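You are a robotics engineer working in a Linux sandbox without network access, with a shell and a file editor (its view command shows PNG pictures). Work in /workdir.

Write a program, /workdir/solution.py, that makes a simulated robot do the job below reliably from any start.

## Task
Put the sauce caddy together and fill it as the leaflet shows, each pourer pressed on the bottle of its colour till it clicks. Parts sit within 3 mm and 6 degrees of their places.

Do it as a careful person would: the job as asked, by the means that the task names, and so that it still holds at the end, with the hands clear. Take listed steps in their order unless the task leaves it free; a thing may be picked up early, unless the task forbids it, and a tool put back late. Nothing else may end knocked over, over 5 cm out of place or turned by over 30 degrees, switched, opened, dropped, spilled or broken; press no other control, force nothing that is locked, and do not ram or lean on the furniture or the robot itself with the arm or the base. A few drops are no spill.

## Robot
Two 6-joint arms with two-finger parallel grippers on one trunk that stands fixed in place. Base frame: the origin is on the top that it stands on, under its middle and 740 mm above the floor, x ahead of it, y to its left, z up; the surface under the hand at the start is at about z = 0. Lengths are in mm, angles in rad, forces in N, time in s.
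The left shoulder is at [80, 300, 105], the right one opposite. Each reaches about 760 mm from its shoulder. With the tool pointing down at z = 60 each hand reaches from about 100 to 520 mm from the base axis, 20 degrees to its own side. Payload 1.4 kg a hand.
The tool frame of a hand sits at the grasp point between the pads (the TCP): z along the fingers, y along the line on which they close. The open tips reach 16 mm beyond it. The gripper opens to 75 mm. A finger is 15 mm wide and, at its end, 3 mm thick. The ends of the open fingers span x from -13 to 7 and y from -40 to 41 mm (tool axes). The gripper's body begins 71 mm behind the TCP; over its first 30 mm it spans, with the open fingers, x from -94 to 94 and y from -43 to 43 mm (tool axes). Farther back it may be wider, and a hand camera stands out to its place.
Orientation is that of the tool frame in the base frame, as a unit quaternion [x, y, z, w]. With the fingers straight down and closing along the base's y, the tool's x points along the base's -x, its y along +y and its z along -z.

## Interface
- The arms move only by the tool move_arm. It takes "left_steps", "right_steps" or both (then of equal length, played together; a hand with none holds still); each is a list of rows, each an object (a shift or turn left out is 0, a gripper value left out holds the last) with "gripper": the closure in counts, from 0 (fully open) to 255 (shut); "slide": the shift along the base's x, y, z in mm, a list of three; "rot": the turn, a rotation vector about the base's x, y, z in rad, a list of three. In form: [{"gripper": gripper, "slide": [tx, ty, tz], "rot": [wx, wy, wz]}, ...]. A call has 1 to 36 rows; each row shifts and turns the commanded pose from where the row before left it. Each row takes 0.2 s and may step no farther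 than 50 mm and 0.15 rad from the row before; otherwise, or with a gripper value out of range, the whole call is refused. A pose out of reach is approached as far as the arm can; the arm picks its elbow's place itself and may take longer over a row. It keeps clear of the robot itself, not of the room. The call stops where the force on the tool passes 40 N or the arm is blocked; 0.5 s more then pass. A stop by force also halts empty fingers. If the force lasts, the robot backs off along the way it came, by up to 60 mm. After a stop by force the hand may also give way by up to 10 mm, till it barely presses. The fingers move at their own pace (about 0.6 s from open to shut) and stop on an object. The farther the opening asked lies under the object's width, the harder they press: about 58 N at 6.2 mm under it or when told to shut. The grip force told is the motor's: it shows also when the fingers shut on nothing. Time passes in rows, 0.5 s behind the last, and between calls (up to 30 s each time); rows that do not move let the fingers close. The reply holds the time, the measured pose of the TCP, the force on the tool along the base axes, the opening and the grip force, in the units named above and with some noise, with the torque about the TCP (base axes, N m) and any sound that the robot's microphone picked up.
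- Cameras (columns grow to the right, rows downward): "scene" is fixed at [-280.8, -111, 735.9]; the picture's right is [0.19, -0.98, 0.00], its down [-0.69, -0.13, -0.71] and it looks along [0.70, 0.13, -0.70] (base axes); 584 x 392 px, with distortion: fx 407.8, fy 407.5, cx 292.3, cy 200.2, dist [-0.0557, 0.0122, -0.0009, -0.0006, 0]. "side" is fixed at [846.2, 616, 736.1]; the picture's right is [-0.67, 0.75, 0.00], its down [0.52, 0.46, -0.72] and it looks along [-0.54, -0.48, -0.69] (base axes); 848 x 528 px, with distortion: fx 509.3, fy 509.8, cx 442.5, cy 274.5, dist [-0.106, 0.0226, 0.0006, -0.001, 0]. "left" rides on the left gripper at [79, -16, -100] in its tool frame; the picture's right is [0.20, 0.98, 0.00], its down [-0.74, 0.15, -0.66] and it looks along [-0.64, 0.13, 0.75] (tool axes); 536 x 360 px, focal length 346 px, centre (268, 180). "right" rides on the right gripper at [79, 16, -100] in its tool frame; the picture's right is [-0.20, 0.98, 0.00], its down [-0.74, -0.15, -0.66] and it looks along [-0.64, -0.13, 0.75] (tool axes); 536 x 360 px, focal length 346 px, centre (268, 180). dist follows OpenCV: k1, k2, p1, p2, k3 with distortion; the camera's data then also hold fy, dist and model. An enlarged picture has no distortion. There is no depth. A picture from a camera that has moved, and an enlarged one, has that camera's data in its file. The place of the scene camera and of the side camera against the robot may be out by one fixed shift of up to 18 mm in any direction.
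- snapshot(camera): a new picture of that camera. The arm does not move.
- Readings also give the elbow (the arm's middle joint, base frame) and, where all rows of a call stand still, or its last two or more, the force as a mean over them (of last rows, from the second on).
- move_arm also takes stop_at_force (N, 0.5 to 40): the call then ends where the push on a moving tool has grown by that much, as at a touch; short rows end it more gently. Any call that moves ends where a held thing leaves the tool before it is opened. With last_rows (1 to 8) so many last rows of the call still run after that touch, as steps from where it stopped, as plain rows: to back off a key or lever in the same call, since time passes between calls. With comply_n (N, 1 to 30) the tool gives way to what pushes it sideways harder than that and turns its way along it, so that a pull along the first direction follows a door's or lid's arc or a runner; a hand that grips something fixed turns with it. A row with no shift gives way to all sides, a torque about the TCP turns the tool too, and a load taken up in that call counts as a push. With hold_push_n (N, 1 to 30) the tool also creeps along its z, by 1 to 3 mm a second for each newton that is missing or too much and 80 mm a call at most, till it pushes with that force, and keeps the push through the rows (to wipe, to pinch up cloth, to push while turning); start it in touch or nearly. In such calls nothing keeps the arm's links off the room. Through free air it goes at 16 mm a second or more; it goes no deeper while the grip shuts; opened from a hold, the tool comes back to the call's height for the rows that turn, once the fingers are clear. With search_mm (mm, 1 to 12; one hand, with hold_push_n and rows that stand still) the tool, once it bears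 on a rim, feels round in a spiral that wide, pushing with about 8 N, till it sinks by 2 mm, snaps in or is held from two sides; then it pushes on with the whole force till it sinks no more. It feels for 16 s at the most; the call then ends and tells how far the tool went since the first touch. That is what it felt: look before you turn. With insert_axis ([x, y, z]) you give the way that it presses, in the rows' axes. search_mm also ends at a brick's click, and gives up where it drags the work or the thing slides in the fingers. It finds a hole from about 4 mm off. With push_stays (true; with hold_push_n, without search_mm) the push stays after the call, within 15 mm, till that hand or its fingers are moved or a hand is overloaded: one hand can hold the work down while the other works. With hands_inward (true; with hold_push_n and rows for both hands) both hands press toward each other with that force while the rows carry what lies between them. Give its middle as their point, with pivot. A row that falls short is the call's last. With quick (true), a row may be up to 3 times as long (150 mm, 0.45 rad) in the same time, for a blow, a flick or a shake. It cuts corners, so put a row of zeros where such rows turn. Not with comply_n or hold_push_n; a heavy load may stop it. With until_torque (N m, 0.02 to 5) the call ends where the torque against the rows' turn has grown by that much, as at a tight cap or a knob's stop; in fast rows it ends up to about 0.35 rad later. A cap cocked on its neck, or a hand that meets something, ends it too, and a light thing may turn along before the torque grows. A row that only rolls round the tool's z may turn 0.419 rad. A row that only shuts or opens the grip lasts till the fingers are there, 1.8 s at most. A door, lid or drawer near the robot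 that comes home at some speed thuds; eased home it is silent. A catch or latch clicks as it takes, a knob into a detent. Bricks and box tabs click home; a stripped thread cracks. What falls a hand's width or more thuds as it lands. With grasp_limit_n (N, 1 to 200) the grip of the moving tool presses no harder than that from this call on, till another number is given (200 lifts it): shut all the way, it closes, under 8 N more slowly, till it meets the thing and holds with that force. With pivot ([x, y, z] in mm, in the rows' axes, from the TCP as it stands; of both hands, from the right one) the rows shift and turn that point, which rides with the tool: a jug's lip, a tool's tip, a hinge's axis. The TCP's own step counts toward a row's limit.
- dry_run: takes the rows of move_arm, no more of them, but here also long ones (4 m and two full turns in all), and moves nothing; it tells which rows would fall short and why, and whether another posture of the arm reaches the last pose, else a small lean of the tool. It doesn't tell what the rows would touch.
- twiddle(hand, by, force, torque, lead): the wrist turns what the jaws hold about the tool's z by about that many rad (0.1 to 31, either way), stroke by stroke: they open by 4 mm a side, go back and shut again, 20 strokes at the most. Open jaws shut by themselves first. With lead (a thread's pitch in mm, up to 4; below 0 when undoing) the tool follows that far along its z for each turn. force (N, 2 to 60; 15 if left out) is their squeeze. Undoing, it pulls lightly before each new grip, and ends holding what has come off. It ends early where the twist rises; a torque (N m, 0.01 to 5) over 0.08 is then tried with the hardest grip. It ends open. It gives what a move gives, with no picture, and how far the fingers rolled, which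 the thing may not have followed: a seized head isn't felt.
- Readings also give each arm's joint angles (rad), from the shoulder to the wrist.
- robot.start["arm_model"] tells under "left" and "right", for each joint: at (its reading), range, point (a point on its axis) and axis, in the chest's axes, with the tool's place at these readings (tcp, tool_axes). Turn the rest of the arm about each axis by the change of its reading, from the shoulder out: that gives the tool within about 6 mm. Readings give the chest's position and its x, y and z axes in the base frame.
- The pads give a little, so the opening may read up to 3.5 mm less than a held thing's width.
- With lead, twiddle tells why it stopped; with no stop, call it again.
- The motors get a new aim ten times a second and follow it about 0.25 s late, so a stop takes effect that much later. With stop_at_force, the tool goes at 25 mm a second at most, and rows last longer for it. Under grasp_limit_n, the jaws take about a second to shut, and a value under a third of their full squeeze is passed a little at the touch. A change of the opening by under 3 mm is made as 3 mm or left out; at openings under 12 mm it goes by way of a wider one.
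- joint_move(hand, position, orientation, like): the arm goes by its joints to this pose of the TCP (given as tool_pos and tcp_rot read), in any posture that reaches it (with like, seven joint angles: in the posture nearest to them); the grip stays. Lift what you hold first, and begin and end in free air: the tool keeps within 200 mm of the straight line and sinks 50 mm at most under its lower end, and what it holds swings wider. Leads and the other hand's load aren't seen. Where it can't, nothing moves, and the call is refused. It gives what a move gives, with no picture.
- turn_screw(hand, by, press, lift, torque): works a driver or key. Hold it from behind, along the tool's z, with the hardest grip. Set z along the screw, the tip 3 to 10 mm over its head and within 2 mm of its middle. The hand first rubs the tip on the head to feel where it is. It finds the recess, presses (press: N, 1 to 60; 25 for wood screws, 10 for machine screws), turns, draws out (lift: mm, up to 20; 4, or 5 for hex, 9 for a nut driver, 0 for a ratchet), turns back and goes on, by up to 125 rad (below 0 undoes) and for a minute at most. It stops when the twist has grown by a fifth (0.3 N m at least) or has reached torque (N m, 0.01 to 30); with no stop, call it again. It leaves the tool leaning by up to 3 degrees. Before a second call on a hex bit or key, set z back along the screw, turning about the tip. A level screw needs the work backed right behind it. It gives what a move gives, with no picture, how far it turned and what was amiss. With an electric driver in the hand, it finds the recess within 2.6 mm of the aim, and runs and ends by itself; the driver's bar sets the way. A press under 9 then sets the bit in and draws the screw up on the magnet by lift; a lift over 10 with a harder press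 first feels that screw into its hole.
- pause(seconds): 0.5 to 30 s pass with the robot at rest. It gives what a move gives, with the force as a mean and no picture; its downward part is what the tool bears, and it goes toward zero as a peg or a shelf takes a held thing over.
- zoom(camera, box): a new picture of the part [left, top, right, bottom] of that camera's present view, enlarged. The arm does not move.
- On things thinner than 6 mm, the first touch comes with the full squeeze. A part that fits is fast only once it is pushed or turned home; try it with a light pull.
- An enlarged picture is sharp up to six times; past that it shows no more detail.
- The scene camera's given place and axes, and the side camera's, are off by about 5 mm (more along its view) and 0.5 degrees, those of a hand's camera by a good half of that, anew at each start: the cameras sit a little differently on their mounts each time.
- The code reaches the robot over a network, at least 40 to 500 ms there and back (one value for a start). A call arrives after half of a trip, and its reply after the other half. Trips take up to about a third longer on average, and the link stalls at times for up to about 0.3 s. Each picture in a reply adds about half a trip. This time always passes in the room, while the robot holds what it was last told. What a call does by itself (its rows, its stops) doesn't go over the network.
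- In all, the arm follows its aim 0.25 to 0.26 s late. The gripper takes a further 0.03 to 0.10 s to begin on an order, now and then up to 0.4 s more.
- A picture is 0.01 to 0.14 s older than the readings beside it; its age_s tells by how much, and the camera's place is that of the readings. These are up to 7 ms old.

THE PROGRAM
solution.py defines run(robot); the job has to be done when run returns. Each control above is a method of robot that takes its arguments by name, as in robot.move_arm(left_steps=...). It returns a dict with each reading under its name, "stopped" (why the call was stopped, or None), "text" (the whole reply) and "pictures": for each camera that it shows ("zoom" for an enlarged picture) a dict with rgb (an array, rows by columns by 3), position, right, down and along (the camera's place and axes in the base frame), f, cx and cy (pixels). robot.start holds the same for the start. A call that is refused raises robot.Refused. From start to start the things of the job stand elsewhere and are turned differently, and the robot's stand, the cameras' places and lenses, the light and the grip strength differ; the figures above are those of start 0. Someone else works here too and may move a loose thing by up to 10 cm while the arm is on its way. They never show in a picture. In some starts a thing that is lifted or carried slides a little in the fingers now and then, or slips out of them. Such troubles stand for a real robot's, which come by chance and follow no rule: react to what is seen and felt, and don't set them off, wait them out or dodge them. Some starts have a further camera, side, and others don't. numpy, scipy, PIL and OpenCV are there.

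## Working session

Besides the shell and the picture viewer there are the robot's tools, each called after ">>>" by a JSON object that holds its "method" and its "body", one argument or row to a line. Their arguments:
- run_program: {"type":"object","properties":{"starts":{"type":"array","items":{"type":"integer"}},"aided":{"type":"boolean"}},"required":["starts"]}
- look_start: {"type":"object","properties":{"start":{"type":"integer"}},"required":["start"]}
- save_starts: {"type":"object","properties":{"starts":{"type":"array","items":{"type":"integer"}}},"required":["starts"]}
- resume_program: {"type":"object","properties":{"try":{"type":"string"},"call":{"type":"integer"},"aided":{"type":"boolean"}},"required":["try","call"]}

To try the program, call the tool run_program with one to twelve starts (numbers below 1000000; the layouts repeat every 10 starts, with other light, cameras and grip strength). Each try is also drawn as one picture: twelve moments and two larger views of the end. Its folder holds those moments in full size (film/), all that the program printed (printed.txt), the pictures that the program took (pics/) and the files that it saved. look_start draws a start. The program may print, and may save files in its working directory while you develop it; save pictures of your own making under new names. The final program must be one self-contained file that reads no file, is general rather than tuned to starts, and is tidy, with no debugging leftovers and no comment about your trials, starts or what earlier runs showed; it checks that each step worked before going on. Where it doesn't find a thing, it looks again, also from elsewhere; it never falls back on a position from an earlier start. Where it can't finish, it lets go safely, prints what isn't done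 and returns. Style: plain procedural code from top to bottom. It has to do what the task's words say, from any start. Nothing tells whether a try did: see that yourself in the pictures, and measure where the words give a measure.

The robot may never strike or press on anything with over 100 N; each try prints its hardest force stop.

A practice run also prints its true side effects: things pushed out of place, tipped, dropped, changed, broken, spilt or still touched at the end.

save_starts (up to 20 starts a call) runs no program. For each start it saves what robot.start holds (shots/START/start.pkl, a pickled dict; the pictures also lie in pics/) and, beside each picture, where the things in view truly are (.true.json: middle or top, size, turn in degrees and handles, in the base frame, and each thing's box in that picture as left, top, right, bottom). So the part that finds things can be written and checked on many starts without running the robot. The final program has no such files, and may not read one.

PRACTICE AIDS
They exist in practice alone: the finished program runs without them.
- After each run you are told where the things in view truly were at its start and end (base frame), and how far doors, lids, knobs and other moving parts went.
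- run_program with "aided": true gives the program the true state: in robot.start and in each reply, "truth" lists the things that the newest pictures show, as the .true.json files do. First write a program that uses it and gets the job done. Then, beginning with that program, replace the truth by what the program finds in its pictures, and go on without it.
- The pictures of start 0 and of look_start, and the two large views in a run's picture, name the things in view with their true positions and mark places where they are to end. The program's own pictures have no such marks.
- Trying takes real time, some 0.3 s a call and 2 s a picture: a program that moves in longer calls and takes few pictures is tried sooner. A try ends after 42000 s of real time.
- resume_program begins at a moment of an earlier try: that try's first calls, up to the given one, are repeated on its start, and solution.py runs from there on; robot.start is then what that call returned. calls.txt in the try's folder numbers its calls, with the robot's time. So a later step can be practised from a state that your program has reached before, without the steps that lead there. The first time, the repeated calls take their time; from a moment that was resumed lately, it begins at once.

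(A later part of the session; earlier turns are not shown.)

```bash
cd /workdir && cat src/a_head.py src/b_things.py src/c_arms.py src/d_belief.py
```

```text
"""Put the sauce caddy together and fill it as its leaflet shows.

Lengths are in mm, angles in rad, poses are 4x4 matrices. One Kalman filter holds
where the things are and how the arms and cameras err; it is fed by fitting the
outlines of the things to the pictures. Every grasp and path is planned against it.
"""
from contextlib import contextmanager

import cv2
import numpy as np
from scipy.sparse.csgraph import dijkstra
from scipy.spatial.distance import cdist
from scipy.spatial.transform import Rotation

# ------------------------------------------------------------------ geometry

X, Y, Z = 0, 1, 2


def rot(axis, angle):
    """Poses that turn by the given angles about a coordinate axis."""
    T = np.zeros(np.shape(angle) + (4, 4))
    i, j = (axis + 1) % 3, (axis + 2) % 3
    T[..., axis, axis] = T[..., 3, 3] = 1
    T[..., i, i] = T[..., j, j] = np.cos(angle)
    T[..., j, i] = np.sin(angle)
    T[..., i, j] = -T[..., j, i]
    return T


def shift(x, y, z):
    """Poses that shift by the given lengths."""
    T = np.zeros(np.broadcast(x, y, z).shape + (4, 4)) + np.eye(4)
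    T[..., 0, 3], T[..., 1, 3], T[..., 2, 3] = x, y, z
    return T


def inv(T):
    return np.linalg.inv(T)


def length(v):
    return np.sqrt((v * v).sum(-1))


def apply(T, points):
    return points @ np.swapaxes(T[..., :3, :3], -1, -2) + T[..., None, :3, 3]


def from_step(step):
    """The pose for a step: three shifts and a rotation vector."""
    T = shift(step[..., 0], step[..., 1], step[..., 2])
    T[..., :3, :3] = Rotation.from_rotvec(step[..., 3:]).as_matrix()
    return T


def to_step(T):
    return np.concatenate([T[..., :3, 3], Rotation.from_matrix(T[..., :3, :3]).as_rotvec()], -1)


def between(A, B):
    """The step from pose A to pose B along and about the outer axes."""
    step = to_step(B @ inv(A))
    step[..., :3] = B[..., :3, 3] - A[..., :3, 3]
    return step


def glide(A, B, count):
    """Poses on the straight way from A to B, both included."""
    steps = np.linspace(0, 1, count)[:, None] * between(A, B)
    poses = from_step(steps) @ A
    poses[:, :3, 3] = A[:3, 3] + steps[:, :3]
    return poses


def heading(T):
    return np.arctan2(T[..., 1, 0] - T[..., 0, 1], T[..., 0, 0] + T[..., 1, 1])


def lean(T):
    return np.arccos(np.clip(T[..., 2, 2], -1, 1))


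def upright(T, z=0.0):
    return shift(T[0, 3], T[1, 3], z) @ rot(Z, heading(T))


def pointing(azimuth, tilt):
    """A tool with a level closing line, its fingers tilted from straight down towards the azimuth."""
    return rot(Z, azimuth) @ rot(Y, np.pi - tilt)


def grid(*ranges):
    return np.stack(np.meshgrid(*ranges, indexing="ij"), -1).reshape(-1, len(ranges)).astype(float)


def sigmas(mm, degrees):
    return np.r_[np.broadcast_to(mm, 3), np.radians(np.broadcast_to(degrees, 3))]


def box(low, high, frame=np.eye(4)):
    """A solid is (pose, half sizes, whether it is round)."""
    low, high = np.array(low, float), np.array(high, float)
    return frame @ shift(*(low + high) / 2), abs(high - low) / 2, False


def cylinder(radius, bottom, top, frame=np.eye(4)):
    return frame @ shift(0, 0, (bottom + top) / 2), np.array([radius, radius, (top - bottom) / 2]), True


def distance(points, solid):
    frame, half, is_round = solid
    p = (points - frame[:3, 3]) @ frame[:3, :3]
    d = np.stack([length(p[:, :2]), abs(p[:, 2])], 1) - half[1:] if is_round else abs(p) - half
    return length(np.maximum(d, 0)) + np.minimum(d.max(1), 0)


def shadowed(points, eye, solid):
    """Which points the solid hides from the eye."""
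    frame, half, is_round = solid
    half = half - 0.3
    p = (points - frame[:3, 3]) @ frame[:3, :3]
    ray = (eye - points) @ frame[:3, :3] + 1e-9
    enter, leave = (-np.sign(ray) * half - p) / ray, (np.sign(ray) * half - p) / ray
    if is_round:
        square = length(ray[:, :2]) ** 2
        middle = -(p * ray)[:, :2].sum(1) / square
        chord = np.sqrt(np.maximum(middle ** 2 - (length(p[:, :2]) ** 2 - half[0] ** 2) / square, 0))
        enter[:, 0], leave[:, 0] = middle - chord, middle + chord
    return np.minimum(leave.min(1), 1) > np.maximum(enter.max(1), 0)


# ------------------------------------------------------------------ the things

# Hues as (log red/green, log blue/green) against the grey of the table.
HUES = {"red": (1.0, -0.08), "blue": (-0.38, 0.47), "yellow": (0.26, -1.12), "green": (-0.44, -0.34),
        "bamboo": (0.25, -0.58), "pine": (0.165, -0.32), "walnut": (0.36, -0.2)}


def along(lines, spacing):
    """Points along straight lines, and the direction of the line at each."""
    points, directions = [], []
    for a, b in np.array(lines, float):
        count = max(1, int(length(b - a) / spacing))
        points.append(a + (np.arange(count)[:, None] + 0.5) / count * (b - a))
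        directions.append(np.tile((b - a) / length(b - a), (count, 1)))
    return np.vstack(points), np.vstack(directions)


def prism(corners, front, back):
    """The edges of a polygon in x and z, drawn out along y."""
    lines = []
    for (x0, z0), (x1, z1) in zip(corners, corners[1:] + corners[:1]):
        lines += [((x0, y, z0), (x1, y, z1)) for y in (front, back)] + [((x0, front, z0), (x0, back, z0))]
    return lines


def rectangle(half, bottom, top):
    return [(-half, bottom), (half, bottom), (half, top), (-half, top)]


def mirrored(corners):
    return corners + [(-x, z) for x, z in reversed(corners)]


def angular_model(colour, lines, solids, skin, grasps, grip, turns):
    return dict(colour=colour, edges=along(lines, 3), solids=solids, skin=skin, paint=skin,
                grasps=np.array(grasps), grip=grip, turns=rot(Z, np.arange(turns) * 2 * np.pi / turns))


def round_model(colour, profile, rims, tiers, grasp_height, grip, painted=np.inf):
    """A thing that is round about z: its profile (radius, z), and which corners of that show as rims."""
    profile = np.array(profile, float)
    angle = np.arange(8) * np.pi / 4
    skin = np.vstack([np.c_[r * np.cos(angle), r * np.sin(angle), np.full(8, z)]
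                      for r, bottom, top in tiers for z in np.linspace(bottom, top, int((top - bottom) / 20) + 2)])
    grasps = shift(0, 0, grasp_height) @ pointing(0, np.radians(np.arange(-40, 61, 10)))
    return dict(colour=colour, profile=profile, rims=rims, solids=[cylinder(*t) for t in tiers], skin=skin,
                paint=skin[skin[:, 2] < painted], grasps=grasps, grip=grip, turns=rot(Z, np.arange(36) * np.pi / 18))


def board_grasps(places):
    """Grasps at (x, z) of a board, with tilts between the given degrees."""
    return [shift(x, 0, z) @ pointing(0, np.radians(tilt)) for x, z, least, most in places for tilt in range(least, most + 1, 5)]


def caddy_model():
    lines = prism(rectangle(93.7, 0.7, 46), -64.25, 64.25)
    solids, grasps = [box((-93.5, -64.25, 0), (93.5, 64.25, 6))], []
    for s in (-1, 1):
        lines += [((a, 56.2 * s, 46), (b, 56.2 * s, 46)) for a, b in ((-84, -35), (-24, 24), (35, 84))]
        lines += [((85.7 * s, a, 46), (85.7 * s, b, 46)) for a, b in ((-55, -5), (5, 55))]
        solids += [box((-93.5, 56.2 * s, 0), (93.5, 64.25 * s, 46)), box((85.7 * s, -64.25, 0), (93.5 * s, 64.25, 46))]
        for wall in (shift(0, 60.2 * s, 38), shift(89.5 * s, 0, 38) @ rot(Z, np.pi / 2)):
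            grasps += [wall @ pointing(way, np.radians(tilt)) for way in (0, np.pi) for tilt in range(-30, 41, 10)]
    skin = grid(np.linspace(-93.5, 93.5, 11), np.linspace(-64.25, 64.25, 8), (0, 23, 46))
    skin = skin[(abs(skin[:, :2]) > (93, 64)).any(1)]
    return angular_model("bamboo", lines, solids, skin, grasps, 8, 1)


def holder_model():
    lines, solids, grasps = prism(rectangle(60, 0.4, 4.8), -75, 75), [box((-60, -75, 0), (60, 75, 5))], []
    for s, y in grid((-1, 1), (-60, 0, 60)):
        for side in (-1, 1):
            lines += prism([(44 * s, 5), (56 * s, 5), (56 * s, 17), (44 * s, 17)], y + 3.7 * side, y + 9 * side)
            solids.append(box((44 * s, y + 3.7 * side, 5), (56 * s, y + 9 * side, 17)))
        grasps += [shift(56 * s, y, 24) @ pointing((s > 0) * np.pi, np.radians(tilt)) for tilt in range(20, 51, 5)]
    return angular_model("pine", lines, solids, grid(np.linspace(-60, 60, 7), np.linspace(-75, 75, 9), [5]), grasps, 18, 1)


def divider_model():
    lines = prism(mirrored([(59, 0.9), (59, 39.9), (4, 39.9), (4, 20.2)]), -3, 3)
    solids = [box((-59, -3, 0), (59, 3, 20)), box((-59, -3, 0), (-4, 3, 40)), box((4, -3, 0), (59, 3, 40))]
    skin = grid(np.linspace(-59, 59, 9), (-3, 3), (0, 20, 40))
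    return angular_model("walnut", lines, solids, skin, board_grasps([(-42, 35, 0, 55), (-22, 33, -20, 55), (20, 33, -20, 20)]), 6, 2)


def handle_model():
    outline = [(25.5, 0.9), (25.5, 19.7), (33.6, 19.7), (33.6, 0.9), (88.5, 0.9), (88.5, 39.6), (45, 39.6), (45, 150)]
    lines = prism(mirrored(outline), -3, 3) + prism(rectangle(33.2, 110, 135.7), -3, 3)
    solids = [box((-25.5, -3, 0), (25.5, 3, 20)), box((-88, -3, 20), (88, 3, 40)), box((-45, -3, 20), (45, 3, 110)),
              box((-45, -3, 136), (45, 3, 150))]
    for s in (-1, 1):
        solids += [box((33.5 * s, -3, 0), (88 * s, 3, 40)), box((33 * s, -3, 100), (45 * s, 3, 150))]
    skin = np.vstack([grid(np.linspace(-88, 88, 11), (-3, 3), (0, 20, 40)),
                      grid(np.linspace(-45, 45, 6), (-3, 3), (60, 80, 100, 150)), grid((-45, 45), (-3, 3), [125])])
    return angular_model("walnut", lines, solids, skin, board_grasps([(-37, 65, 30, 65), (-37, 95, 15, 80), (0, 143, -20, 60)]), 6, 2)


def leaflet_model():
    """The leaflet leans back from its front edge, with the wall right behind it. It has two rows of four drawings."""
    face = shift(0, -96, 0) @ rot(X, -np.pi / 6)
    solids = [box((-215, -4, 0), (215, 60, 310), face), box((-215, -70, 0), (215, 96, 30)),
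              box((-3000, 110, 0), (3000, 200, 900))]
    drawings = (grid((-152, -51, 51, 152), [0], (58, 188))[:, None] + grid((-22, 0, 22), [0], (-12, 8))).reshape(-1, 3)
    paper = np.vstack([grid((-204, -101, 0, 101, 204), [0], (20, 100, 150, 228)), grid(range(-180, 181, 60), [0], (8, 143)),
                       grid((40, 110, 180), [0], [290])])
    round_it = np.vstack([grid((-235, 235), [0], (20, 80, 140, 200)), grid(range(-180, 181, 60), [0], [-25])])
    return dict(solids=solids, marks=[apply(face, points) for points in (drawings, paper, round_it)])


SAUCES = ("red", "blue", "yellow")
BOARDS = ["first divider", "second divider", "handle board"]
BOTTLES = [colour + " bottle" for colour in SAUCES]
POURERS = [colour + " pourer" for colour in SAUCES]
POTS = ["chilli pot", "pepper shaker", "toothpick pot"]
MODELS = {
    "leaflet": leaflet_model(), "caddy": caddy_model(), "holder": holder_model(),
    "first divider": divider_model(), "second divider": divider_model(), "handle board": handle_model(),
    "chilli pot": round_model(
        "white", [(20, 0), (22, 2), (22.1, 58.4), (22.5, 58.5), (22.5, 62.5), (5, 69), (6.6, 72.9), (6.6, 76.8), (5, 78)],
        [1, 4, 7], [(22, 0, 62.5), (13, 62, 66), (6, 66, 78)], 60, 44),
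    "pepper shaker": round_model(
        "black", [(20, 0), (21.9, 1.8), (21.9, 66.5), (21.2, 67), (21.2, 72.5), (20.2, 74.3), (17, 76.5), (8, 78.5)],
        [1, 2], [(22, 0, 66), (21, 65, 73), (17, 73, 76.5)], 60, 44, 60),
    "toothpick pot": round_model(
        "green", [(20, 0), (22, 1.8), (21.8, 60.2), (21.6, 60.3), (21.5, 68.7), (19.5, 70.5), (2.75, 70.5)],
        [1, 2, 6], [(21.7, 0, 68), (20, 68, 70)], 60, 44, 60),
}
for sauce in SAUCES:
    MODELS[sauce + " bottle"] = round_model(
        sauce, [(20, 0), (21.9, 2), (21.9, 66.7), (9.9, 88.8), (10, 102.5), (8.5, 104.2), (6.75, 104.2)],
        [1, 4, 6], [(22, 0, 67), (18, 67, 74), (14, 74, 81), (10, 81, 102.5)], 64, 44)
    MODELS[sauce + " pourer"] = round_model(
        sauce, [(14, 0), (14.5, 0.3), (14.55, 15.8), (13, 16.9), (5.9, 16.9), (3.5, 30.2), (2, 30.2)],
        [1, 2, 6], [(14.5, 0, 16), (3.7, 16, 30)], 19, 29)

# Where the boards stand in their holder, and where the leaflet puts each part: (on what, pose).
# The caddy's label is on its -y side.
IN_HOLDER = dict(zip(BOARDS, shift(0, (-60, 0, 60), 5)))
SLOTS = shift((-29.5, 29.5), 0, 6) @ rot(Z, np.pi / 2)
PLACES = {"first divider": ("caddy", SLOTS[0]), "second divider": ("caddy", SLOTS[1]),
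          "handle board": ("caddy", shift(0, 0, 6))}
PLACES.update({name: ("caddy", shift(x, 29.5, 6)) for name, x in zip(BOTTLES, (-59, 0, 59))})
PLACES.update({name: (bottle, shift(0, 0, 91.5)) for name, bottle in zip(POURERS, BOTTLES)})
PLACES.update({name: ("caddy", shift(x, -29.5, 6)) for name, x in zip(POTS, (-59, 0, 59))})


def outline(name, eye):
    """Points on the lines that a thing shows to an eye in its own frame, and their directions."""
    model = MODELS[name]
    if "edges" in model:
        return model["edges"]
    lines, bearing, profile = [], np.arctan2(eye[1], eye[0]), model["profile"]
    radius, height = profile[:-1].T
    flare, rise = np.diff(profile, axis=0).T
    # A stretch of the profile faces the eye where the cosine of the angle from the bearing is above its graze.
    grazes = (radius + flare * (eye[2] - height) / np.maximum(rise, 1e-6)) / length(eye[:2])
    for k, graze in enumerate(grazes):
        if rise[k] > 4 and abs(graze) < 1:
            for a in bearing + np.arccos(graze) * np.array([-1, 1]):
                lines.append([(r * np.cos(a), r * np.sin(a), z) for r, z in profile[k:k + 2]])
        r, z = profile[k + 1]
        angle = np.linspace(0, 2 * np.pi, int(2.5 * r) + 12)
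        rim = np.c_[r * np.cos(bearing + angle), r * np.sin(bearing + angle), np.full(len(angle), z)]
        facing = np.cos((angle[1:] + angle[:-1]) / 2)[:, None] > grazes[k:k + 2]
        shown = facing.any(1) if k + 1 in model["rims"] else facing[:, -1] & ~facing[:, 0]
        lines += list(zip(rim[:-1][shown], rim[1:][shown]))
    return along(lines, 2)


# ------------------------------------------------------------------ the arms

SIDE = {"left": 1.0, "right": -1.0}
OTHER = {"left": "right", "right": "left"}
LOWEST = np.array([-2.583, -1.536, 0.035, -1.536, 0.035, -2.059])
HIGHEST = np.array([3.019, 2.059, 3.054, 1.536, 3.107, 2.059])
UPPER_ARM, FOREARM, WRIST, TOOL = shift(0, 0, 264), shift(-60, 0, 245), shift(0, 0, 74.1), shift(44.2, 0, 166.1)
PARKED = {"left": np.array([-0.4, -0.5, 1.3, 1.0, 1.57, 0]), "right": np.array([0.15, -0.5, 1.2, 1.1, 1.57, 0])}

# Balls (x, y, z, radius) that cover the upper arm, the forearm and the wrist.
LINK_BALLS = [np.array([[0, 0, z, 44] for z in (60, 110, 160, 210, 264)], float),
              np.array([[-45, 0, 20, 46], [-60, 0, 245, 46]] + [[-60, 0, z, 40] for z in (65, 110, 155, 200)], float),
              np.array([[0, 0, 37, 38], [0, 0, 74, 38], [-32, 0, 74, 36], [-62, 0, 74, 38]], float)]
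STAND = [cylinder(50, 0, 90), cylinder(24, 0, 620, shift(0, 0, 64) @ rot(Y, -0.303)), cylinder(75, 640, 780, shift(-150, 0, 0))]
for side in SIDE.values():
    STAND += [box((22, 300 * side - 102, 0), (98, 300 * side + 102, 20)), cylinder(50, 0, 140, shift(65, 300 * side, 0))]


def hand_balls(hand, opening):
    """Balls that cover the fingers, the gripper's body and its camera, in the tool frame."""
    balls = []
    for z in (14, 8, 1, -7, -16, -26, -37, -49, -61):
        r = np.interp(-z, (-16, 0, 20, 40, 60), (1.6, 3, 5.5, 9, 13))
        heel = np.interp(-z, (-16, 0, 20, 40, 55, 62), (-6, -20, -37, -57, -80, -97)) + r
        for x in np.linspace(7 - r, heel, int((7 - r - heel) / max(9, 1.6 * r)) + 2):
            balls += [[x, s * (opening / 2 + r), z, r] for s in (-1, 1)]
    balls += [[x, y, -83, 13] for x in (-84, -64, -44, -24, -6) for y in (-33, -11, 11, 33)]
    balls += [[-44, 0, -108, 31], [-44, 0, -132, 31], [-80, 0, -102, 16], [86, -18 * SIDE[hand], -108, 19]]
    return np.array(balls + [[x, -0.2 * SIDE[hand] * x, -108, 8] for x in (-5, 10, 25, 40, 55, 68)])


def link_poses(hand, q):
    """Upper arm, forearm, wrist and tool at the joint angles q."""
    s = SIDE[hand]
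    upper = shift(60, 300 * s, 105) @ rot(Z, -s * q[..., 0]) @ shift(20, 0, 0) @ rot(Y, q[..., 1])
    fore = upper @ UPPER_ARM @ rot(Y, q[..., 2])
    wrist = fore @ FOREARM @ rot(Y, q[..., 3])
    return upper, fore, wrist, wrist @ WRIST @ rot(X, -s * (q[..., 4] - np.pi / 2)) @ rot(Z, -s * q[..., 5]) @ TOOL


def tool_at(hand, q):
    return link_poses(hand, q)[3]


def angles_for(hand, T):
    """The joint angles that put the tool at T, and the mm of reach left over."""
    s, upper, fore = SIDE[hand], UPPER_ARM[2, 3], length(FOREARM[:3, 3])
    centre = (T @ inv(TOOL))[..., :3, 3] - (60, 300 * s, 105)
    bearing = np.arctan2(centre[..., 1], centre[..., 0])
    M = rot(Z, -bearing) @ T
    pitch = np.arctan2(M[..., 0, 2], M[..., 2, 2]) % (2 * np.pi)
    out = length(centre[..., :2]) - 20 - WRIST[2, 3] * np.sin(pitch)
    up = centre[..., 2] - WRIST[2, 3] * np.cos(pitch)
    bend = np.arccos(np.clip((out ** 2 + up ** 2 - upper ** 2 - fore ** 2) / (2 * upper * fore), -1, 1))
    shoulder = np.arctan2(out, up) - np.arctan2(fore * np.sin(bend), upper + fore * np.cos(bend))
    elbow = bend + np.arctan2(-FOREARM[0, 3], FOREARM[2, 3])
    q = [-s * bearing, shoulder, elbow, pitch - shoulder - elbow,
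         np.pi / 2 + s * np.arcsin(np.clip(M[..., 1, 2], -1, 1)), -s * np.arctan2(M[..., 1, 0], M[..., 1, 1])]
    return np.stack(q, -1), upper + fore - np.hypot(out, up)


def joint_loads(hand, q, push=0.0):
    """The torques (N m) that the arm's weight and an upward push on the tool put on the joints."""
    upper, fore, wrist, tool = link_poses(hand, q)
    centre = (wrist @ WRIST)[:3, 3]
    joints = [(upper[:3, 1], upper[:3, 3]), (fore[:3, 1], fore[:3, 3]), (wrist[:3, 1], wrist[:3, 3]),
              (-SIDE[hand] * wrist[:3, 0], centre), (-SIDE[hand] * tool[:3, 2], centre)]
    places = np.array([upper @ (0, 0, 132, 1), fore @ (-54, 0, 121, 1), wrist @ (0, 0, 64, 1),
                       tool @ (-44, 0, -100, 1), tool[:, 3]])[:, :3]
    weights = np.array([14.4, 9.6, 8.5, 6.9, -push]) / 1000
    loads = [0.0]
    for j, (axis, point) in enumerate(joints):
        lever = weights[min(j, 3):] @ (places[min(j, 3):] - point)
        loads.append(axis[1] * lever[0] - axis[0] * lever[1])
    return np.array(loads)


# ------------------------------------------------------------------ what is believed

rig = {}      # the robot, its last reply, its cameras' data and the pictures worth keeping
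arms = {}     # for each hand: its posture as read, its commanded pose, its opening and what it holds
belief = {}   # the filter's state: a pose or six joint values under each key
rests_on = {}  # for each thing that is found: the thing or hand that carries it, or None for the table

# How far each error of an arm may go, in degrees for each joint: a fixed offset, a sag for each N m,
# a backlash, and what is left, which changes as the arm moves.
JOINT_ERRORS = {"offset": 2.5, "sag": (0, 0.15, 0.35, 0.5, 1, 1), "backlash": 0.15, "slack": 0.08}
KEYS = ["stand", "scene", "side"] + list(MODELS) + [(h, e) for h in SIDE for e in ("mount", "eye", *JOINT_ERRORS)]
SPAN = {key: slice(6 * i, 6 * i + 6) for i, key in enumerate(KEYS)}
covariance = np.zeros((6 * len(KEYS), 6 * len(KEYS)))
first_belief, first_doubts = {}, np.zeros(len(covariance))  # what was believed before any fit
chance = np.random.default_rng(0)


def believe(key, value, sigma):
    """Begin anew with one part of the state."""
    belief[key] = first_belief[key] = value
    first_doubts[SPAN[key]] = sigma
    covariance[SPAN[key], :] = covariance[:, SPAN[key]] = 0
    doubt(key, sigma)


def doubt(key, sigma):
    covariance[SPAN[key], SPAN[key]] += np.diag(np.square(sigma))


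def doubt_the_rig():
    """How uncertain the arms and cameras are before any picture."""
    believe("stand", np.eye(4), sigmas(5, 1))
    for camera in ("scene", "side"):
        believe(camera, np.eye(4), sigmas((10, 10, 13), 0.5))
    for hand in SIDE:
        believe((hand, "mount"), np.eye(4), sigmas(0.7, 0.2))
        believe((hand, "eye"), np.eye(4), sigmas((2.2, 2.2, 5), 0.35))
        for error, size in JOINT_ERRORS.items():
            believe((hand, error), np.zeros(6), np.radians(size) * np.ones(6))


def put(name, carrier, pose, sigma):
    rests_on[name] = carrier
    believe(name, pose, sigma)


def nudged(value, step):
    return value + step if value.ndim == 1 else value @ from_step(step)


def base_of(hand):
    foot = shift(60, 300 * SIDE[hand], 0)
    return belief["stand"] @ foot @ belief[hand, "mount"] @ inv(foot)


def posture_of(hand, q, swing, push=0.0):
    """Joint readings, with the load on each joint and the side of its backlash that it lies on."""
    loads = joint_loads(hand, q, push)
    return dict(q=q, loads=loads, sides=np.r_[swing, np.tanh(loads[1:] / 0.05)])


def true_angles(hand, posture):
    return (posture["q"] + belief[hand, "offset"] + belief[hand, "slack"]
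            + belief[hand, "sag"] * posture["loads"] + belief[hand, "backlash"] * posture["sides"])


def reading_for(hand, angles, push=0.0):
    """What the joints read when they truly stand at these angles."""
    return 2 * angles - true_angles(hand, posture_of(hand, angles, 0, push))


def pose_of(name, postures=None):
    """Where a thing, a hand or (None) the table truly is."""
    if name is None:
        return np.eye(4)
    if name in SIDE:
        return base_of(name) @ tool_at(name, true_angles(name, (postures or arms)[name]))
    return pose_of(rests_on[name], postures) @ belief[name]


def keys_of(name):
    """The parts of the state that the pose of a thing, a hand or the table depends on."""
    if name in SIDE:
        return ["stand"] + [(name, error) for error in ("mount", *JOINT_ERRORS)]
    return [name] + keys_of(rests_on[name]) if name else []


def camera_pose(picture):
    camera = picture["camera"]
    seat = pose_of(camera, picture["arms"]) @ rig["eyes"][camera] if camera in SIDE else rig["eyes"][camera]
    return seat @ belief[(camera, "eye") if camera in SIDE else camera]


def seen_from(picture, name):
    return inv(camera_pose(picture)) @ pose_of(name, picture["arms"])


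def sensitivity(picture, name):
    """How the pose of a thing against a camera changes with the state."""
    camera = picture["camera"]
    keys = keys_of(name) + (keys_of(camera) + [(camera, "eye")] if camera in SIDE else [camera])
    slope, back = np.zeros((6, len(covariance))), inv(seen_from(picture, name))
    for key in dict.fromkeys(keys):
        value, poses = belief[key], []
        for step in 1e-5 * np.eye(6):
            belief[key] = nudged(value, step)
            poses.append(seen_from(picture, name))
        belief[key] = value
        slope[:, SPAN[key]] = to_step(back @ np.array(poses)).T / 1e-5
    return slope


def age_slack(hand, q):
    """Forget the leftover error of an arm, the more the farther it has moved since it was last seen."""
    keep, key = np.exp(-length(q - arms[hand]["seen at"]) / 0.4), (hand, "slack")
    arms[hand]["seen at"] = q
    belief[key] = keep * belief[key]
    covariance[SPAN[key], :] *= keep
    covariance[:, SPAN[key]] *= keep
    doubt(key, np.full(6, np.radians(JOINT_ERRORS["slack"]) * np.sqrt(1 - keep ** 2)))


def absorb(slope, miss, weight):
    """One Kalman update; the weight is the inverse covariance of the miss."""
    gain = covariance @ slope.T @ weight
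    step = gain @ miss
    covariance[:] -= gain @ slope @ covariance
    covariance[:] = (covariance + covariance.T) / 2
    for key in belief:
        belief[key] = nudged(belief[key], step[SPAN[key]])


def carried_by(name):
    """The things that a thing or hand carries, also by way of others."""
    return [other for other in rests_on if name in keys_of(rests_on[other]) or (name, "mount") in keys_of(other)]


def solids_of(names, postures=None):
    solids = []
    for name in names:
        pose = pose_of(name, postures)
        solids += [(pose @ frame, half, is_round) for frame, half, is_round in MODELS[name]["solids"]]
    return solids


def arm_balls(hand, angles, tool_balls):
    """The centres and radii of the balls that cover an arm at these true angles."""
    sets = LINK_BALLS + [tool_balls]
    centres = [apply(base_of(hand) @ pose, balls[:, :3]) for pose, balls in zip(link_poses(hand, angles), sets)]
    return np.concatenate(centres, -2), np.concatenate([balls[:, 3] for balls in sets])
```

```bash
cd /workdir && cat src/e_vision.py
```

```text
# ------------------------------------------------------------------ seeing

FITS = 0.5
FIT_FLOOR = np.diag(sigmas(0.25, 0.1) ** 2)
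COMPASS = np.array([(np.cos(a), np.sin(a)) for a in np.arange(12) * np.pi / 6])
TABLE = grid(np.arange(-160, 840, 8), np.arange(-470, 620, 8), [0])


def given_pose(shot):
    T = shift(*shot["position"])
    T[:3, :3] = Rotation.from_matrix(np.array([shot["right"], shot["down"], shot["along"]]).T).as_matrix()
    return T


def tones(rgb):
    """Hue (two values) and brightness, as logarithms."""
    level = np.log(rgb.astype("f4") + 4)
    return np.stack([level[..., 0] - level[..., 1], level[..., 2] - level[..., 1], level.max(-1)], -1)


def planned_picture(camera, shot):
    return dict(camera=camera, f=shot["f"], centre=np.array([shot["cx"], shot["cy"]]) - 0.5,
                size=np.array(shot["rgb"].shape[1::-1]), arms={hand: dict(arms[hand]) for hand in SIDE})


def zoom_box(camera, point, radius):
    """The box that shows a ball about a point in a fixed camera, or None if it is out of view."""
    shot = rig["shots"][camera]
    size = np.array(shot["rgb"].shape[1::-1])
    p = apply(inv(rig["eyes"][camera] @ belief[camera]), point[None])[0]
    flat = p[:2] / p[2]
    square, bend = flat @ flat, shot.get("dist", (0, 0))
    middle = (shot["cx"], shot["cy"]) + shot["f"] * flat * (1 + bend[0] * square + bend[1] * square ** 2)
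    if p[2] < 100 or square > 1.5 or (middle < 0).any() or (middle > size).any():
        return None
    half = size / 2 * np.clip(2 * shot["f"] * radius / p[2] / size[1], 1 / 6, 1)
    middle = np.clip(middle, half, size - half)
    return np.r_[middle - half, middle + half].astype(int).tolist()


def take_picture(camera, point=None, radius=None):
    """A picture of a hand's camera, or of a fixed camera enlarged about a point."""
    if camera in SIDE:
        shot = rig["robot"].snapshot(camera=camera)["pictures"][camera]
        note_angles(camera, angles_for(camera, given_pose(shot) @ inv(rig["eyes"][camera]))[0])
    else:
        frame = zoom_box(camera, point, radius)
        if frame is None:
            return None
        shot = rig["robot"].zoom(camera=camera, box=frame)["pictures"]["zoom"]
    sample = tones(shot["rgb"][::6, ::6]).reshape(-1, 3) - np.r_[rig["casts"][camera], 0]
    grey = np.percentile(sample[length(sample[:, :2]) < max(0.15, length(sample[:, :2]).min() + 0.01), 2], 55)
    return dict(planned_picture(camera, shot), rgb=cv2.GaussianBlur(shot["rgb"], (0, 0), 0.9),
                grey=np.r_[rig["casts"][camera], grey])


def project(picture, points):
    return points[..., :2] / np.maximum(points[..., 2:], 1) * picture["f"] + picture["centre"]


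def in_frame(picture, pixels, border=3):
    return ((pixels > border) & (pixels < picture["size"] - 1 - border)).all(-1)


def in_sight(picture, points, ignore=()):
    """Which points lie in a picture with neither the robot nor a known thing before them."""
    camera = camera_pose(picture)
    eye, shown = camera[:3, 3], in_frame(picture, project(picture, apply(inv(camera), points)))
    if not shown.any():
        return shown
    rays = points[shown] - eye
    depth = length(rays)[:, None]
    clear = np.ones(len(rays), bool)
    for hand, posture in picture["arms"].items():
        centres, radii = arm_balls(hand, true_angles(hand, posture), hand_balls(hand, posture["opening"]))
        radii = radii + (1.5 if hand == picture["camera"] else 5)
        gaps = length(centres - eye)
        ahead = rays @ (centres - eye).T / depth
        hit = (gaps ** 2 - ahead ** 2 < radii ** 2) & (ahead > 0) & (ahead < depth) & (gaps > radii + 15)
        clear &= ~hit.any(1)
    for solid in STAND + solids_of([name for name in rests_on if name not in ignore], picture["arms"]):
        offset, size = solid[0][:3, 3] - eye, length(solid[1])
        near = clear & (offset @ offset - (rays @ offset / depth[:, 0]) ** 2 < size ** 2)
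        if near.any():
            clear[near] = ~shadowed(eye + rays[near], eye, solid)
    shown[shown] = clear
    return shown


def tint(picture, pixels, colour):
    """How well the pixels have a colour, from 0 to 1."""
    column, row = np.moveaxis(np.clip(pixels + 0.5, 0, picture["size"] - 1).astype(int), -1, 0)
    tone = tones(picture["rgb"][row, column]) - picture["grey"]
    if colour in HUES:
        hue = np.array(HUES[colour])
        strength = tone[..., :2] @ hue / (hue @ hue)
        stray = length(tone[..., :2] - strength[..., None] * hue) / (0.05 + 0.09 * length(hue))
        return np.exp(-0.5 * (stray ** 2 + (np.log(np.maximum(strength, 0.01)) / 0.3) ** 2))
    level = (tone[..., 2] - 0.1) / 0.35 if colour == "white" else (-tone[..., 2] - 0.25) / 0.45
    return np.clip(level, 0, 1) * np.exp(-0.5 * (length(tone[..., :2]) / 0.15) ** 2)


def likeness(name, picture, poses, shown=slice(None)):
    """How much of a thing's colour there is within its outline and not round it."""
    model = MODELS[name]
    pixels = project(picture, apply(poses, model["paint"]))
    middle = pixels.mean(1, keepdims=True)
    reach = (pixels - middle) @ COMPASS.T
    rim = np.take_along_axis(pixels, reach.argmax(1)[..., None], 1)
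    halo = rim + COMPASS * (2 + 0.3 * reach.max(1).min(1))[:, None, None]
    shares = []
    for spots in ((middle + 0.85 * (pixels - middle))[:, shown], halo):
        counted = in_frame(picture, spots)
        shares.append((tint(picture, spots, model["colour"]) * counted).sum(1) / (counted.sum(1) + 1))
    return shares[0] * (1 - shares[1]) ** (2 if "profile" in model else 1)


def roughly_aligned(name, picture, pose, spread):
    """The pose, among those that are likely, at which a thing best covers its colour."""
    shown = in_sight(picture, apply(pose_of(name, picture["arms"]), MODELS[name]["paint"]), [name])
    root, best = np.linalg.cholesky(spread), np.zeros(6)
    for scale in (1.3, 0.5, 0.2):
        tries = best + scale * chance.normal(size=(400, 6))
        scores = likeness(name, picture, pose @ from_step(tries @ root.T), shown) - 0.004 * (tries ** 2).sum(1)
        best = tries[np.argsort(-scores)[:6]].mean(0)
    return pose @ from_step(root @ best)


def edges_across(image, pixels, normals, reach):
    """The edges that lie within reach pixels across an outline: their offsets and their weights."""
    steps = np.arange(-reach - 2, reach + 3)
    strip = 0
    for aside in (-1.5, 0, 1.5):
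        spots = pixels[:, None] + normals[:, None] * steps[:, None] + aside * normals[:, None, ::-1] * (1, -1)
        strip = strip + cv2.remap(image, spots.astype("f4"), None, cv2.INTER_LINEAR, borderMode=cv2.BORDER_REPLICATE) / np.float32(3)
    change = strip[:, 2:] - strip[:, :-2]
    grey = change.mean(-1)
    size = np.sqrt(grey ** 2 + 2 * length(change - grey[..., None]) ** 2)
    before, here, after = size[:, :-2], size[:, 1:-1], size[:, 2:]
    offsets = steps[2:-2] + np.clip(0.5 * (before - after) / np.minimum(before - 2 * here + after, -1e-6), -0.5, 0.5)
    contrast = here * ((here >= before) & (here > after)) / (strip[:, 2:-2].mean(-1) + 20)
    return offsets, contrast ** 2 / (contrast ** 2 + 0.06 ** 2)


def visible_outline(name, picture):
    """The part of a thing's outline that a picture should show, or None if that is too little."""
    pose = pose_of(name, picture["arms"])
    points, directions = outline(name, inv(seen_from(picture, name))[:3, 3])
    shown = in_sight(picture, apply(pose, points))
    return (points[shown], directions[shown]) if shown.sum() >= max(20, 0.15 * len(points)) else None


def fit_outline(name, picture, points, directions, spread):
    """Fit a thing's outline to the edges of a picture, from several first guesses.

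    Gives its pose against the camera, the inverse covariance of that,
    and the share of the outline that lies on edges.
    """
    def geometry(T):
        inside = apply(T, points)
        pixels = project(picture, inside)
        tangents = project(picture, apply(T, points + 0.1 * directions)) - pixels
        normals = tangents[:, ::-1] * (1, -1) / (length(tangents)[:, None] + 1e-9)
        pull = np.c_[normals, -(normals * inside[:, :2]).sum(1) / inside[:, 2]] * picture["f"] / inside[:, 2:] @ T[:3, :3]
        return pixels, normals, np.c_[pull, np.cross(points, pull)]

    def descend(pose, widest):
        for width in np.r_[np.geomspace(max(widest, 1.5 * finest), finest, 5), finest]:
            pixels, normals, slopes = geometry(pose)
            offsets, strengths = edges_across(picture["rgb"], pixels, normals, int(2.5 * width + 2))
            strengths *= in_frame(picture, pixels)[:, None]
            step, drift = np.zeros(6), to_step(inv(expected) @ pose)
            for _ in range(3):
                claims = strengths * np.exp(-0.5 * ((offsets - (slopes @ step)[:, None]) / width) ** 2)
                support = claims.sum(1) / (claims.sum(1) + 0.15)
                targets = (claims * offsets).sum(1) / (claims.sum(1) + 1e-9)
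                weighted = slopes.T * support * min(0.5, 60 / len(points)) / width ** 2
                step = np.linalg.solve(weighted @ slopes + prior, weighted @ targets - prior @ drift)
            pose = pose @ from_step(step)
        drift = to_step(inv(expected) @ pose)
        return support.mean() - 0.002 * drift @ prior @ drift, drift, weighted @ slopes, support.mean()

    def smear(uncertainty):
        slopes = geometry(expected)[2]
        return np.sqrt(((slopes @ uncertainty) * slopes).sum(1).mean())

    first = expected = seen_from(picture, name)
    pixel_mm = np.median(apply(expected, points)[:, 2]) / picture["f"]
    blur, prior, finest = smear(spread), np.linalg.inv(3 * spread), np.hypot(0.8, 0.3 / pixel_mm)
    rough = blur > max(4, 2.5 / pixel_mm)
    if rough:
        first = roughly_aligned(name, picture, expected, spread)
    best = descend(first, 1.5 * min(blur, max(3, 3 / pixel_mm)))
    for _ in range(14 if rough else 4):
        if best[3] < 0.82:
            jump = chance.multivariate_normal(np.zeros(6), spread)
            jump *= min(3, chance.uniform(1.5, 6) / pixel_mm / smear(np.outer(jump, jump)))
            best = max(best, descend(expected @ from_step(best[1] + jump), 2 / pixel_mm), key=lambda fit: fit[0])
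    _, drift, information, support = best
    unpulled = np.linalg.solve(information + 1e-2 * prior, prior @ drift)
    return expected @ from_step(drift + unpulled), information, support


def observe(name, picture):
    """Look for a thing where it is believed to be, and learn from it if it is there.

    Gives the share of its outline that fits, or None if the picture can't tell.
    """
    lines = picture and visible_outline(name, picture)
    if not lines:
        return None
    if picture["camera"] in SIDE:
        age_slack(picture["camera"], picture["arms"][picture["camera"]]["q"])
    slope = sensitivity(picture, name)
    spread = slope @ covariance @ slope.T + FIT_FLOOR
    pose, information, support = fit_outline(name, picture, *lines, spread)
    miss = to_step(inv(seen_from(picture, name)) @ pose)
    weight = information @ np.linalg.inv(np.eye(6) + spread @ information)
    if miss @ weight @ miss > 30:
        return min(support, FITS - 0.15)
    if support > FITS:
        absorb(slope, miss, weight)
    return support


def confirm(name, pictures):
    """Whether the pictures that show most of a thing agree that it is where it is believed to be.

    None if none of them can tell. Nothing is learnt unless they agree.
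    """
    def detail(picture):
        lines = visible_outline(name, picture)
        return len(lines[0]) * min(picture["f"] / length(seen_from(picture, name)[:3, 3]), 2) if lines else 0

    before = dict(belief), covariance.copy()
    shares = [observe(name, picture) for picture in sorted(pictures, key=detail, reverse=True)[:8]]
    shares = [share for share in shares if share is not None]
    if not shares:
        return None
    if np.mean(shares + [FITS - 0.08]) > FITS:
        return True
    belief.update(before[0])
    covariance[:] = before[1]
    return False


def adjust(names, pictures, spread):
    """Find the errors of the rig and the poses of these things anew, so that they agree with all the pictures at once.

    The spread is how far a thing may be from where a picture is now expected to show it, in mm and degrees.
    """
    for hand in SIDE:
        belief[hand, "slack"] = np.zeros(6)
    sightings = []
    for picture in pictures:
        for name in names:
            lines = visible_outline(name, picture)
            if lines:
                slope = sensitivity(picture, name)
                leeway = np.diag(sigmas(*spread) ** 2) if spread else slope @ covariance @ slope.T + FIT_FLOOR
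                pose, information, support = fit_outline(name, picture, *lines, leeway)
                if support > FITS + 0.1:
                    sightings.append((name, picture, pose, information))
    firm = np.flatnonzero(first_doubts > 0)
    slack = np.r_[tuple(SPAN[hand, "slack"] for hand in SIDE)]
    free = np.setdiff1d(firm, slack)
    for limit in (300, 60, 20, 10, 10):
        offset = np.zeros(len(covariance))
        for key, first in first_belief.items():
            offset[SPAN[key]] = belief[key] - first if first.ndim == 1 else to_step(inv(first) @ belief[key])
        total, pull = np.diag(1 / first_doubts[free] ** 2), -offset[free] / first_doubts[free] ** 2
        for name, picture, pose, information in sightings:
            slope, miss = sensitivity(picture, name), to_step(inv(seen_from(picture, name)) @ pose)
            noise = FIT_FLOOR + slope[:, slack] * first_doubts[slack] ** 2 @ slope[:, slack].T
            weight = information @ np.linalg.inv(np.eye(6) + noise @ information)
            weighted = slope[:, free].T @ weight / (1 + miss @ weight @ miss / limit)
            total, pull = total + weighted @ slope[:, free], pull + weighted @ miss
        step = np.zeros(len(covariance))
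        step[free] = np.linalg.solve(total, pull)
        for key in belief:
            belief[key] = nudged(belief[key], step[SPAN[key]])
    covariance[:] = np.diag(first_doubts ** 2)
    covariance[np.ix_(free, free)] = 2 * np.linalg.inv(total)


def close_ups(names):
    """Pictures of these things by each fixed camera that has a view of the first."""
    points = np.vstack([apply(pose_of(name), MODELS[name]["skin"]) for name in names])
    middle = (points.min(0) + points.max(0)) / 2
    cameras = [c for c in rig["fixed"] if visible_outline(names[0], planned_picture(c, rig["shots"][c]))]
    pictures = [take_picture(camera, middle, length(points - middle).max()) for camera in cameras]
    return [picture for picture in pictures if picture]


def candidates(name, pictures):
    """The places on the table where the pictures show most of a thing's colour and shape, best first."""
    model = MODELS[name]
    parts = {name: np.eye(4)}
    if name == "holder":
        parts.update({board: pose for board, pose in IN_HOLDER.items() if rests_on.get(board, name) == name})
    small, size = "profile" in model, length(model["skin"][:, :2]).max()
    spots = TABLE + model["paint"].mean(0) * (0, 0, 1)
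    solids = STAND + solids_of([other for other in rests_on if other not in [name] + carried_by(name)])
    spots = spots[np.min([distance(spots, solid) for solid in solids], 0) > 18]
    cameras = [inv(camera_pose(picture)) for picture in pictures]
    hits = 0
    for picture, camera in zip(pictures, cameras):
        pixels = project(picture, apply(camera, spots))
        hits = hits + tint(picture, pixels, model["colour"]) * in_frame(picture, pixels)
    spots = chance.permutation(spots[hits > 0.3])[:20000 if small else 700]
    if not len(spots):
        return []
    sights = []
    for picture, camera in zip(pictures, cameras):
        eye = inv(camera)[:3, 3]
        behind = eye + (spots - eye) * (eye[2] - 2) / (eye[2] - spots[0, 2]) if small else spots
        sights.append(in_sight(picture, behind, [name] + carried_by(name)))
    sights = np.array(sights)

    def score(places, index):
        total, poses = np.zeros(len(places)), shift(places[:, 0], places[:, 1], 0) @ rot(Z, places[:, 2])
        for picture, camera, shown in zip(pictures, cameras, sights[:, index]):
            if shown.any():
                total[shown] += sum(likeness(part, picture, camera @ poses[shown] @ pose) for part, pose in parts.items())
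        return total / len(parts) - 0.08 * sights[:, index].sum(0)

    index, turn = grid(np.arange(len(spots)), [0] if small else np.arange(8) * np.pi / 4).T
    index = index.astype(int)
    places = np.c_[spots[index, :2], turn]
    scores, found = score(places, index), []
    while len(found) < 8 and scores.max() > 0.03:
        k = scores.argmax()
        best = places[k]
        for scale in (0.1,) if small else (0.3, 0.12, 0.05):
            tries = best + scale * chance.normal(size=(100, 3)) * (size, size, 0 if small else 1.2)
            marks = score(tries, np.full(len(tries), index[k]))
            best = tries[marks.argmax()]
        found.append((marks.max(), shift(best[0], best[1], 0) @ rot(Z, best[2])))
        scores[(length(places[:, :2] - places[k, :2]) < max(size, 35)) & (abs(places[:, 2] - places[k, 2]) < 0.1)] = 0
    return [pose for _, pose in sorted(found, key=lambda entry: -entry[0])]


def on_table(mm, degrees=0.0):
    return sigmas((mm, mm, 0.1), (0.05, 0.05, degrees))


def rack(boards):
    for board in boards:
        put(board, "holder", IN_HOLDER[board], sigmas((2, 0.5, 0.2), (1, 0.1, 0.4)))


def search(name, pictures):
    """Find a thing anywhere on the table; it counts as found once its outline fits."""
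    for pose in candidates(name, pictures):
        put(name, None, pose, on_table(6, 0 if "profile" in MODELS[name] else 5))
        if name == "holder":
            rack([board for board in BOARDS if board not in rests_on])
        views = [picture for picture in pictures if visible_outline(name, picture)]
        if confirm(name, views if len(views) > 4 else views + close_ups([name] + carried_by(name))):
            return True
    return False


def find_leaflet(pictures):
    """Find the leaflet, which faces the work, by its coloured drawings on white paper."""
    drawings, paper, round_it = MODELS["leaflet"]["marks"]
    looks = []
    for picture in pictures:
        pixels = grid(*map(np.arange, picture["size"]))
        tone = tones(picture["rgb"]) - picture["grey"]
        warm = np.clip((tone[..., 0] - tone[..., 1] - 0.1) / 0.2, 0, 1).T
        looks.append((picture, warm, tint(picture, pixels, "white").reshape(warm.shape)))

    def score(places):
        total = 0
        for picture, warm, white in looks:
            poses = inv(camera_pose(picture)) @ shift(places[:, 0], places[:, 1], 0) @ rot(Z, places[:, 2])
            for points, image in ((drawings, warm), (paper, 0.7 * white - warm), (round_it, -0.3 * white - 0.5 * warm)):
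                pixels = project(picture, apply(poses, points))
                column, row = np.moveaxis(np.clip(pixels + 0.5, 0, picture["size"] - 1).astype(int), -1, 0)
                total = total + (image[column, row] * in_frame(picture, pixels)).mean(1)
        return total / len(looks)

    places = grid(np.arange(200, 900, 20), np.arange(-520, 600, 20), np.arange(-0.9, 0.91, 0.12))
    places[:, 2] += np.arctan2(places[:, 1], places[:, 0] - 330) - np.pi / 2
    places = places[length(places[:, :2] - (300, 0)) > 250]
    for scale in (1.0, 0.5, 0.2):
        scores = np.concatenate([score(part) for part in np.array_split(places, 10)])
        leaders = places[np.argsort(-scores)[:30]]
        places = np.repeat(leaders, 40, 0) + scale * chance.normal(size=(1200, 3)) * (10, 10, 0.05)
    if scores.max() < 0.25:
        return False
    put("leaflet", None, shift(*leaders[0, :2], 0) @ rot(Z, leaders[0, 2]), on_table(0))
    return True


def label_side(pictures):
    """Above 0 if the pictures show the caddy's red label on its -y side, below 0 if on the other."""
    vote = 0.0
    for picture in pictures:
        for s in (-1, 1):
            spots = apply(pose_of("caddy"), grid(np.linspace(-50, 50, 21), [65 * s], (16, 19, 27, 30)))
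            pixels = project(picture, apply(inv(camera_pose(picture)), spots[in_sight(picture, spots)]))
            facing = inv(seen_from(picture, "caddy"))[:3, 3] - (0, 64 * s, 23)
            if len(pixels) > 20 and s * facing[1] > 0.15 * length(facing):
                vote -= s * np.mean(tint(picture, pixels, "red") - 0.5 * tint(picture, pixels, "bamboo"))
    return vote
```

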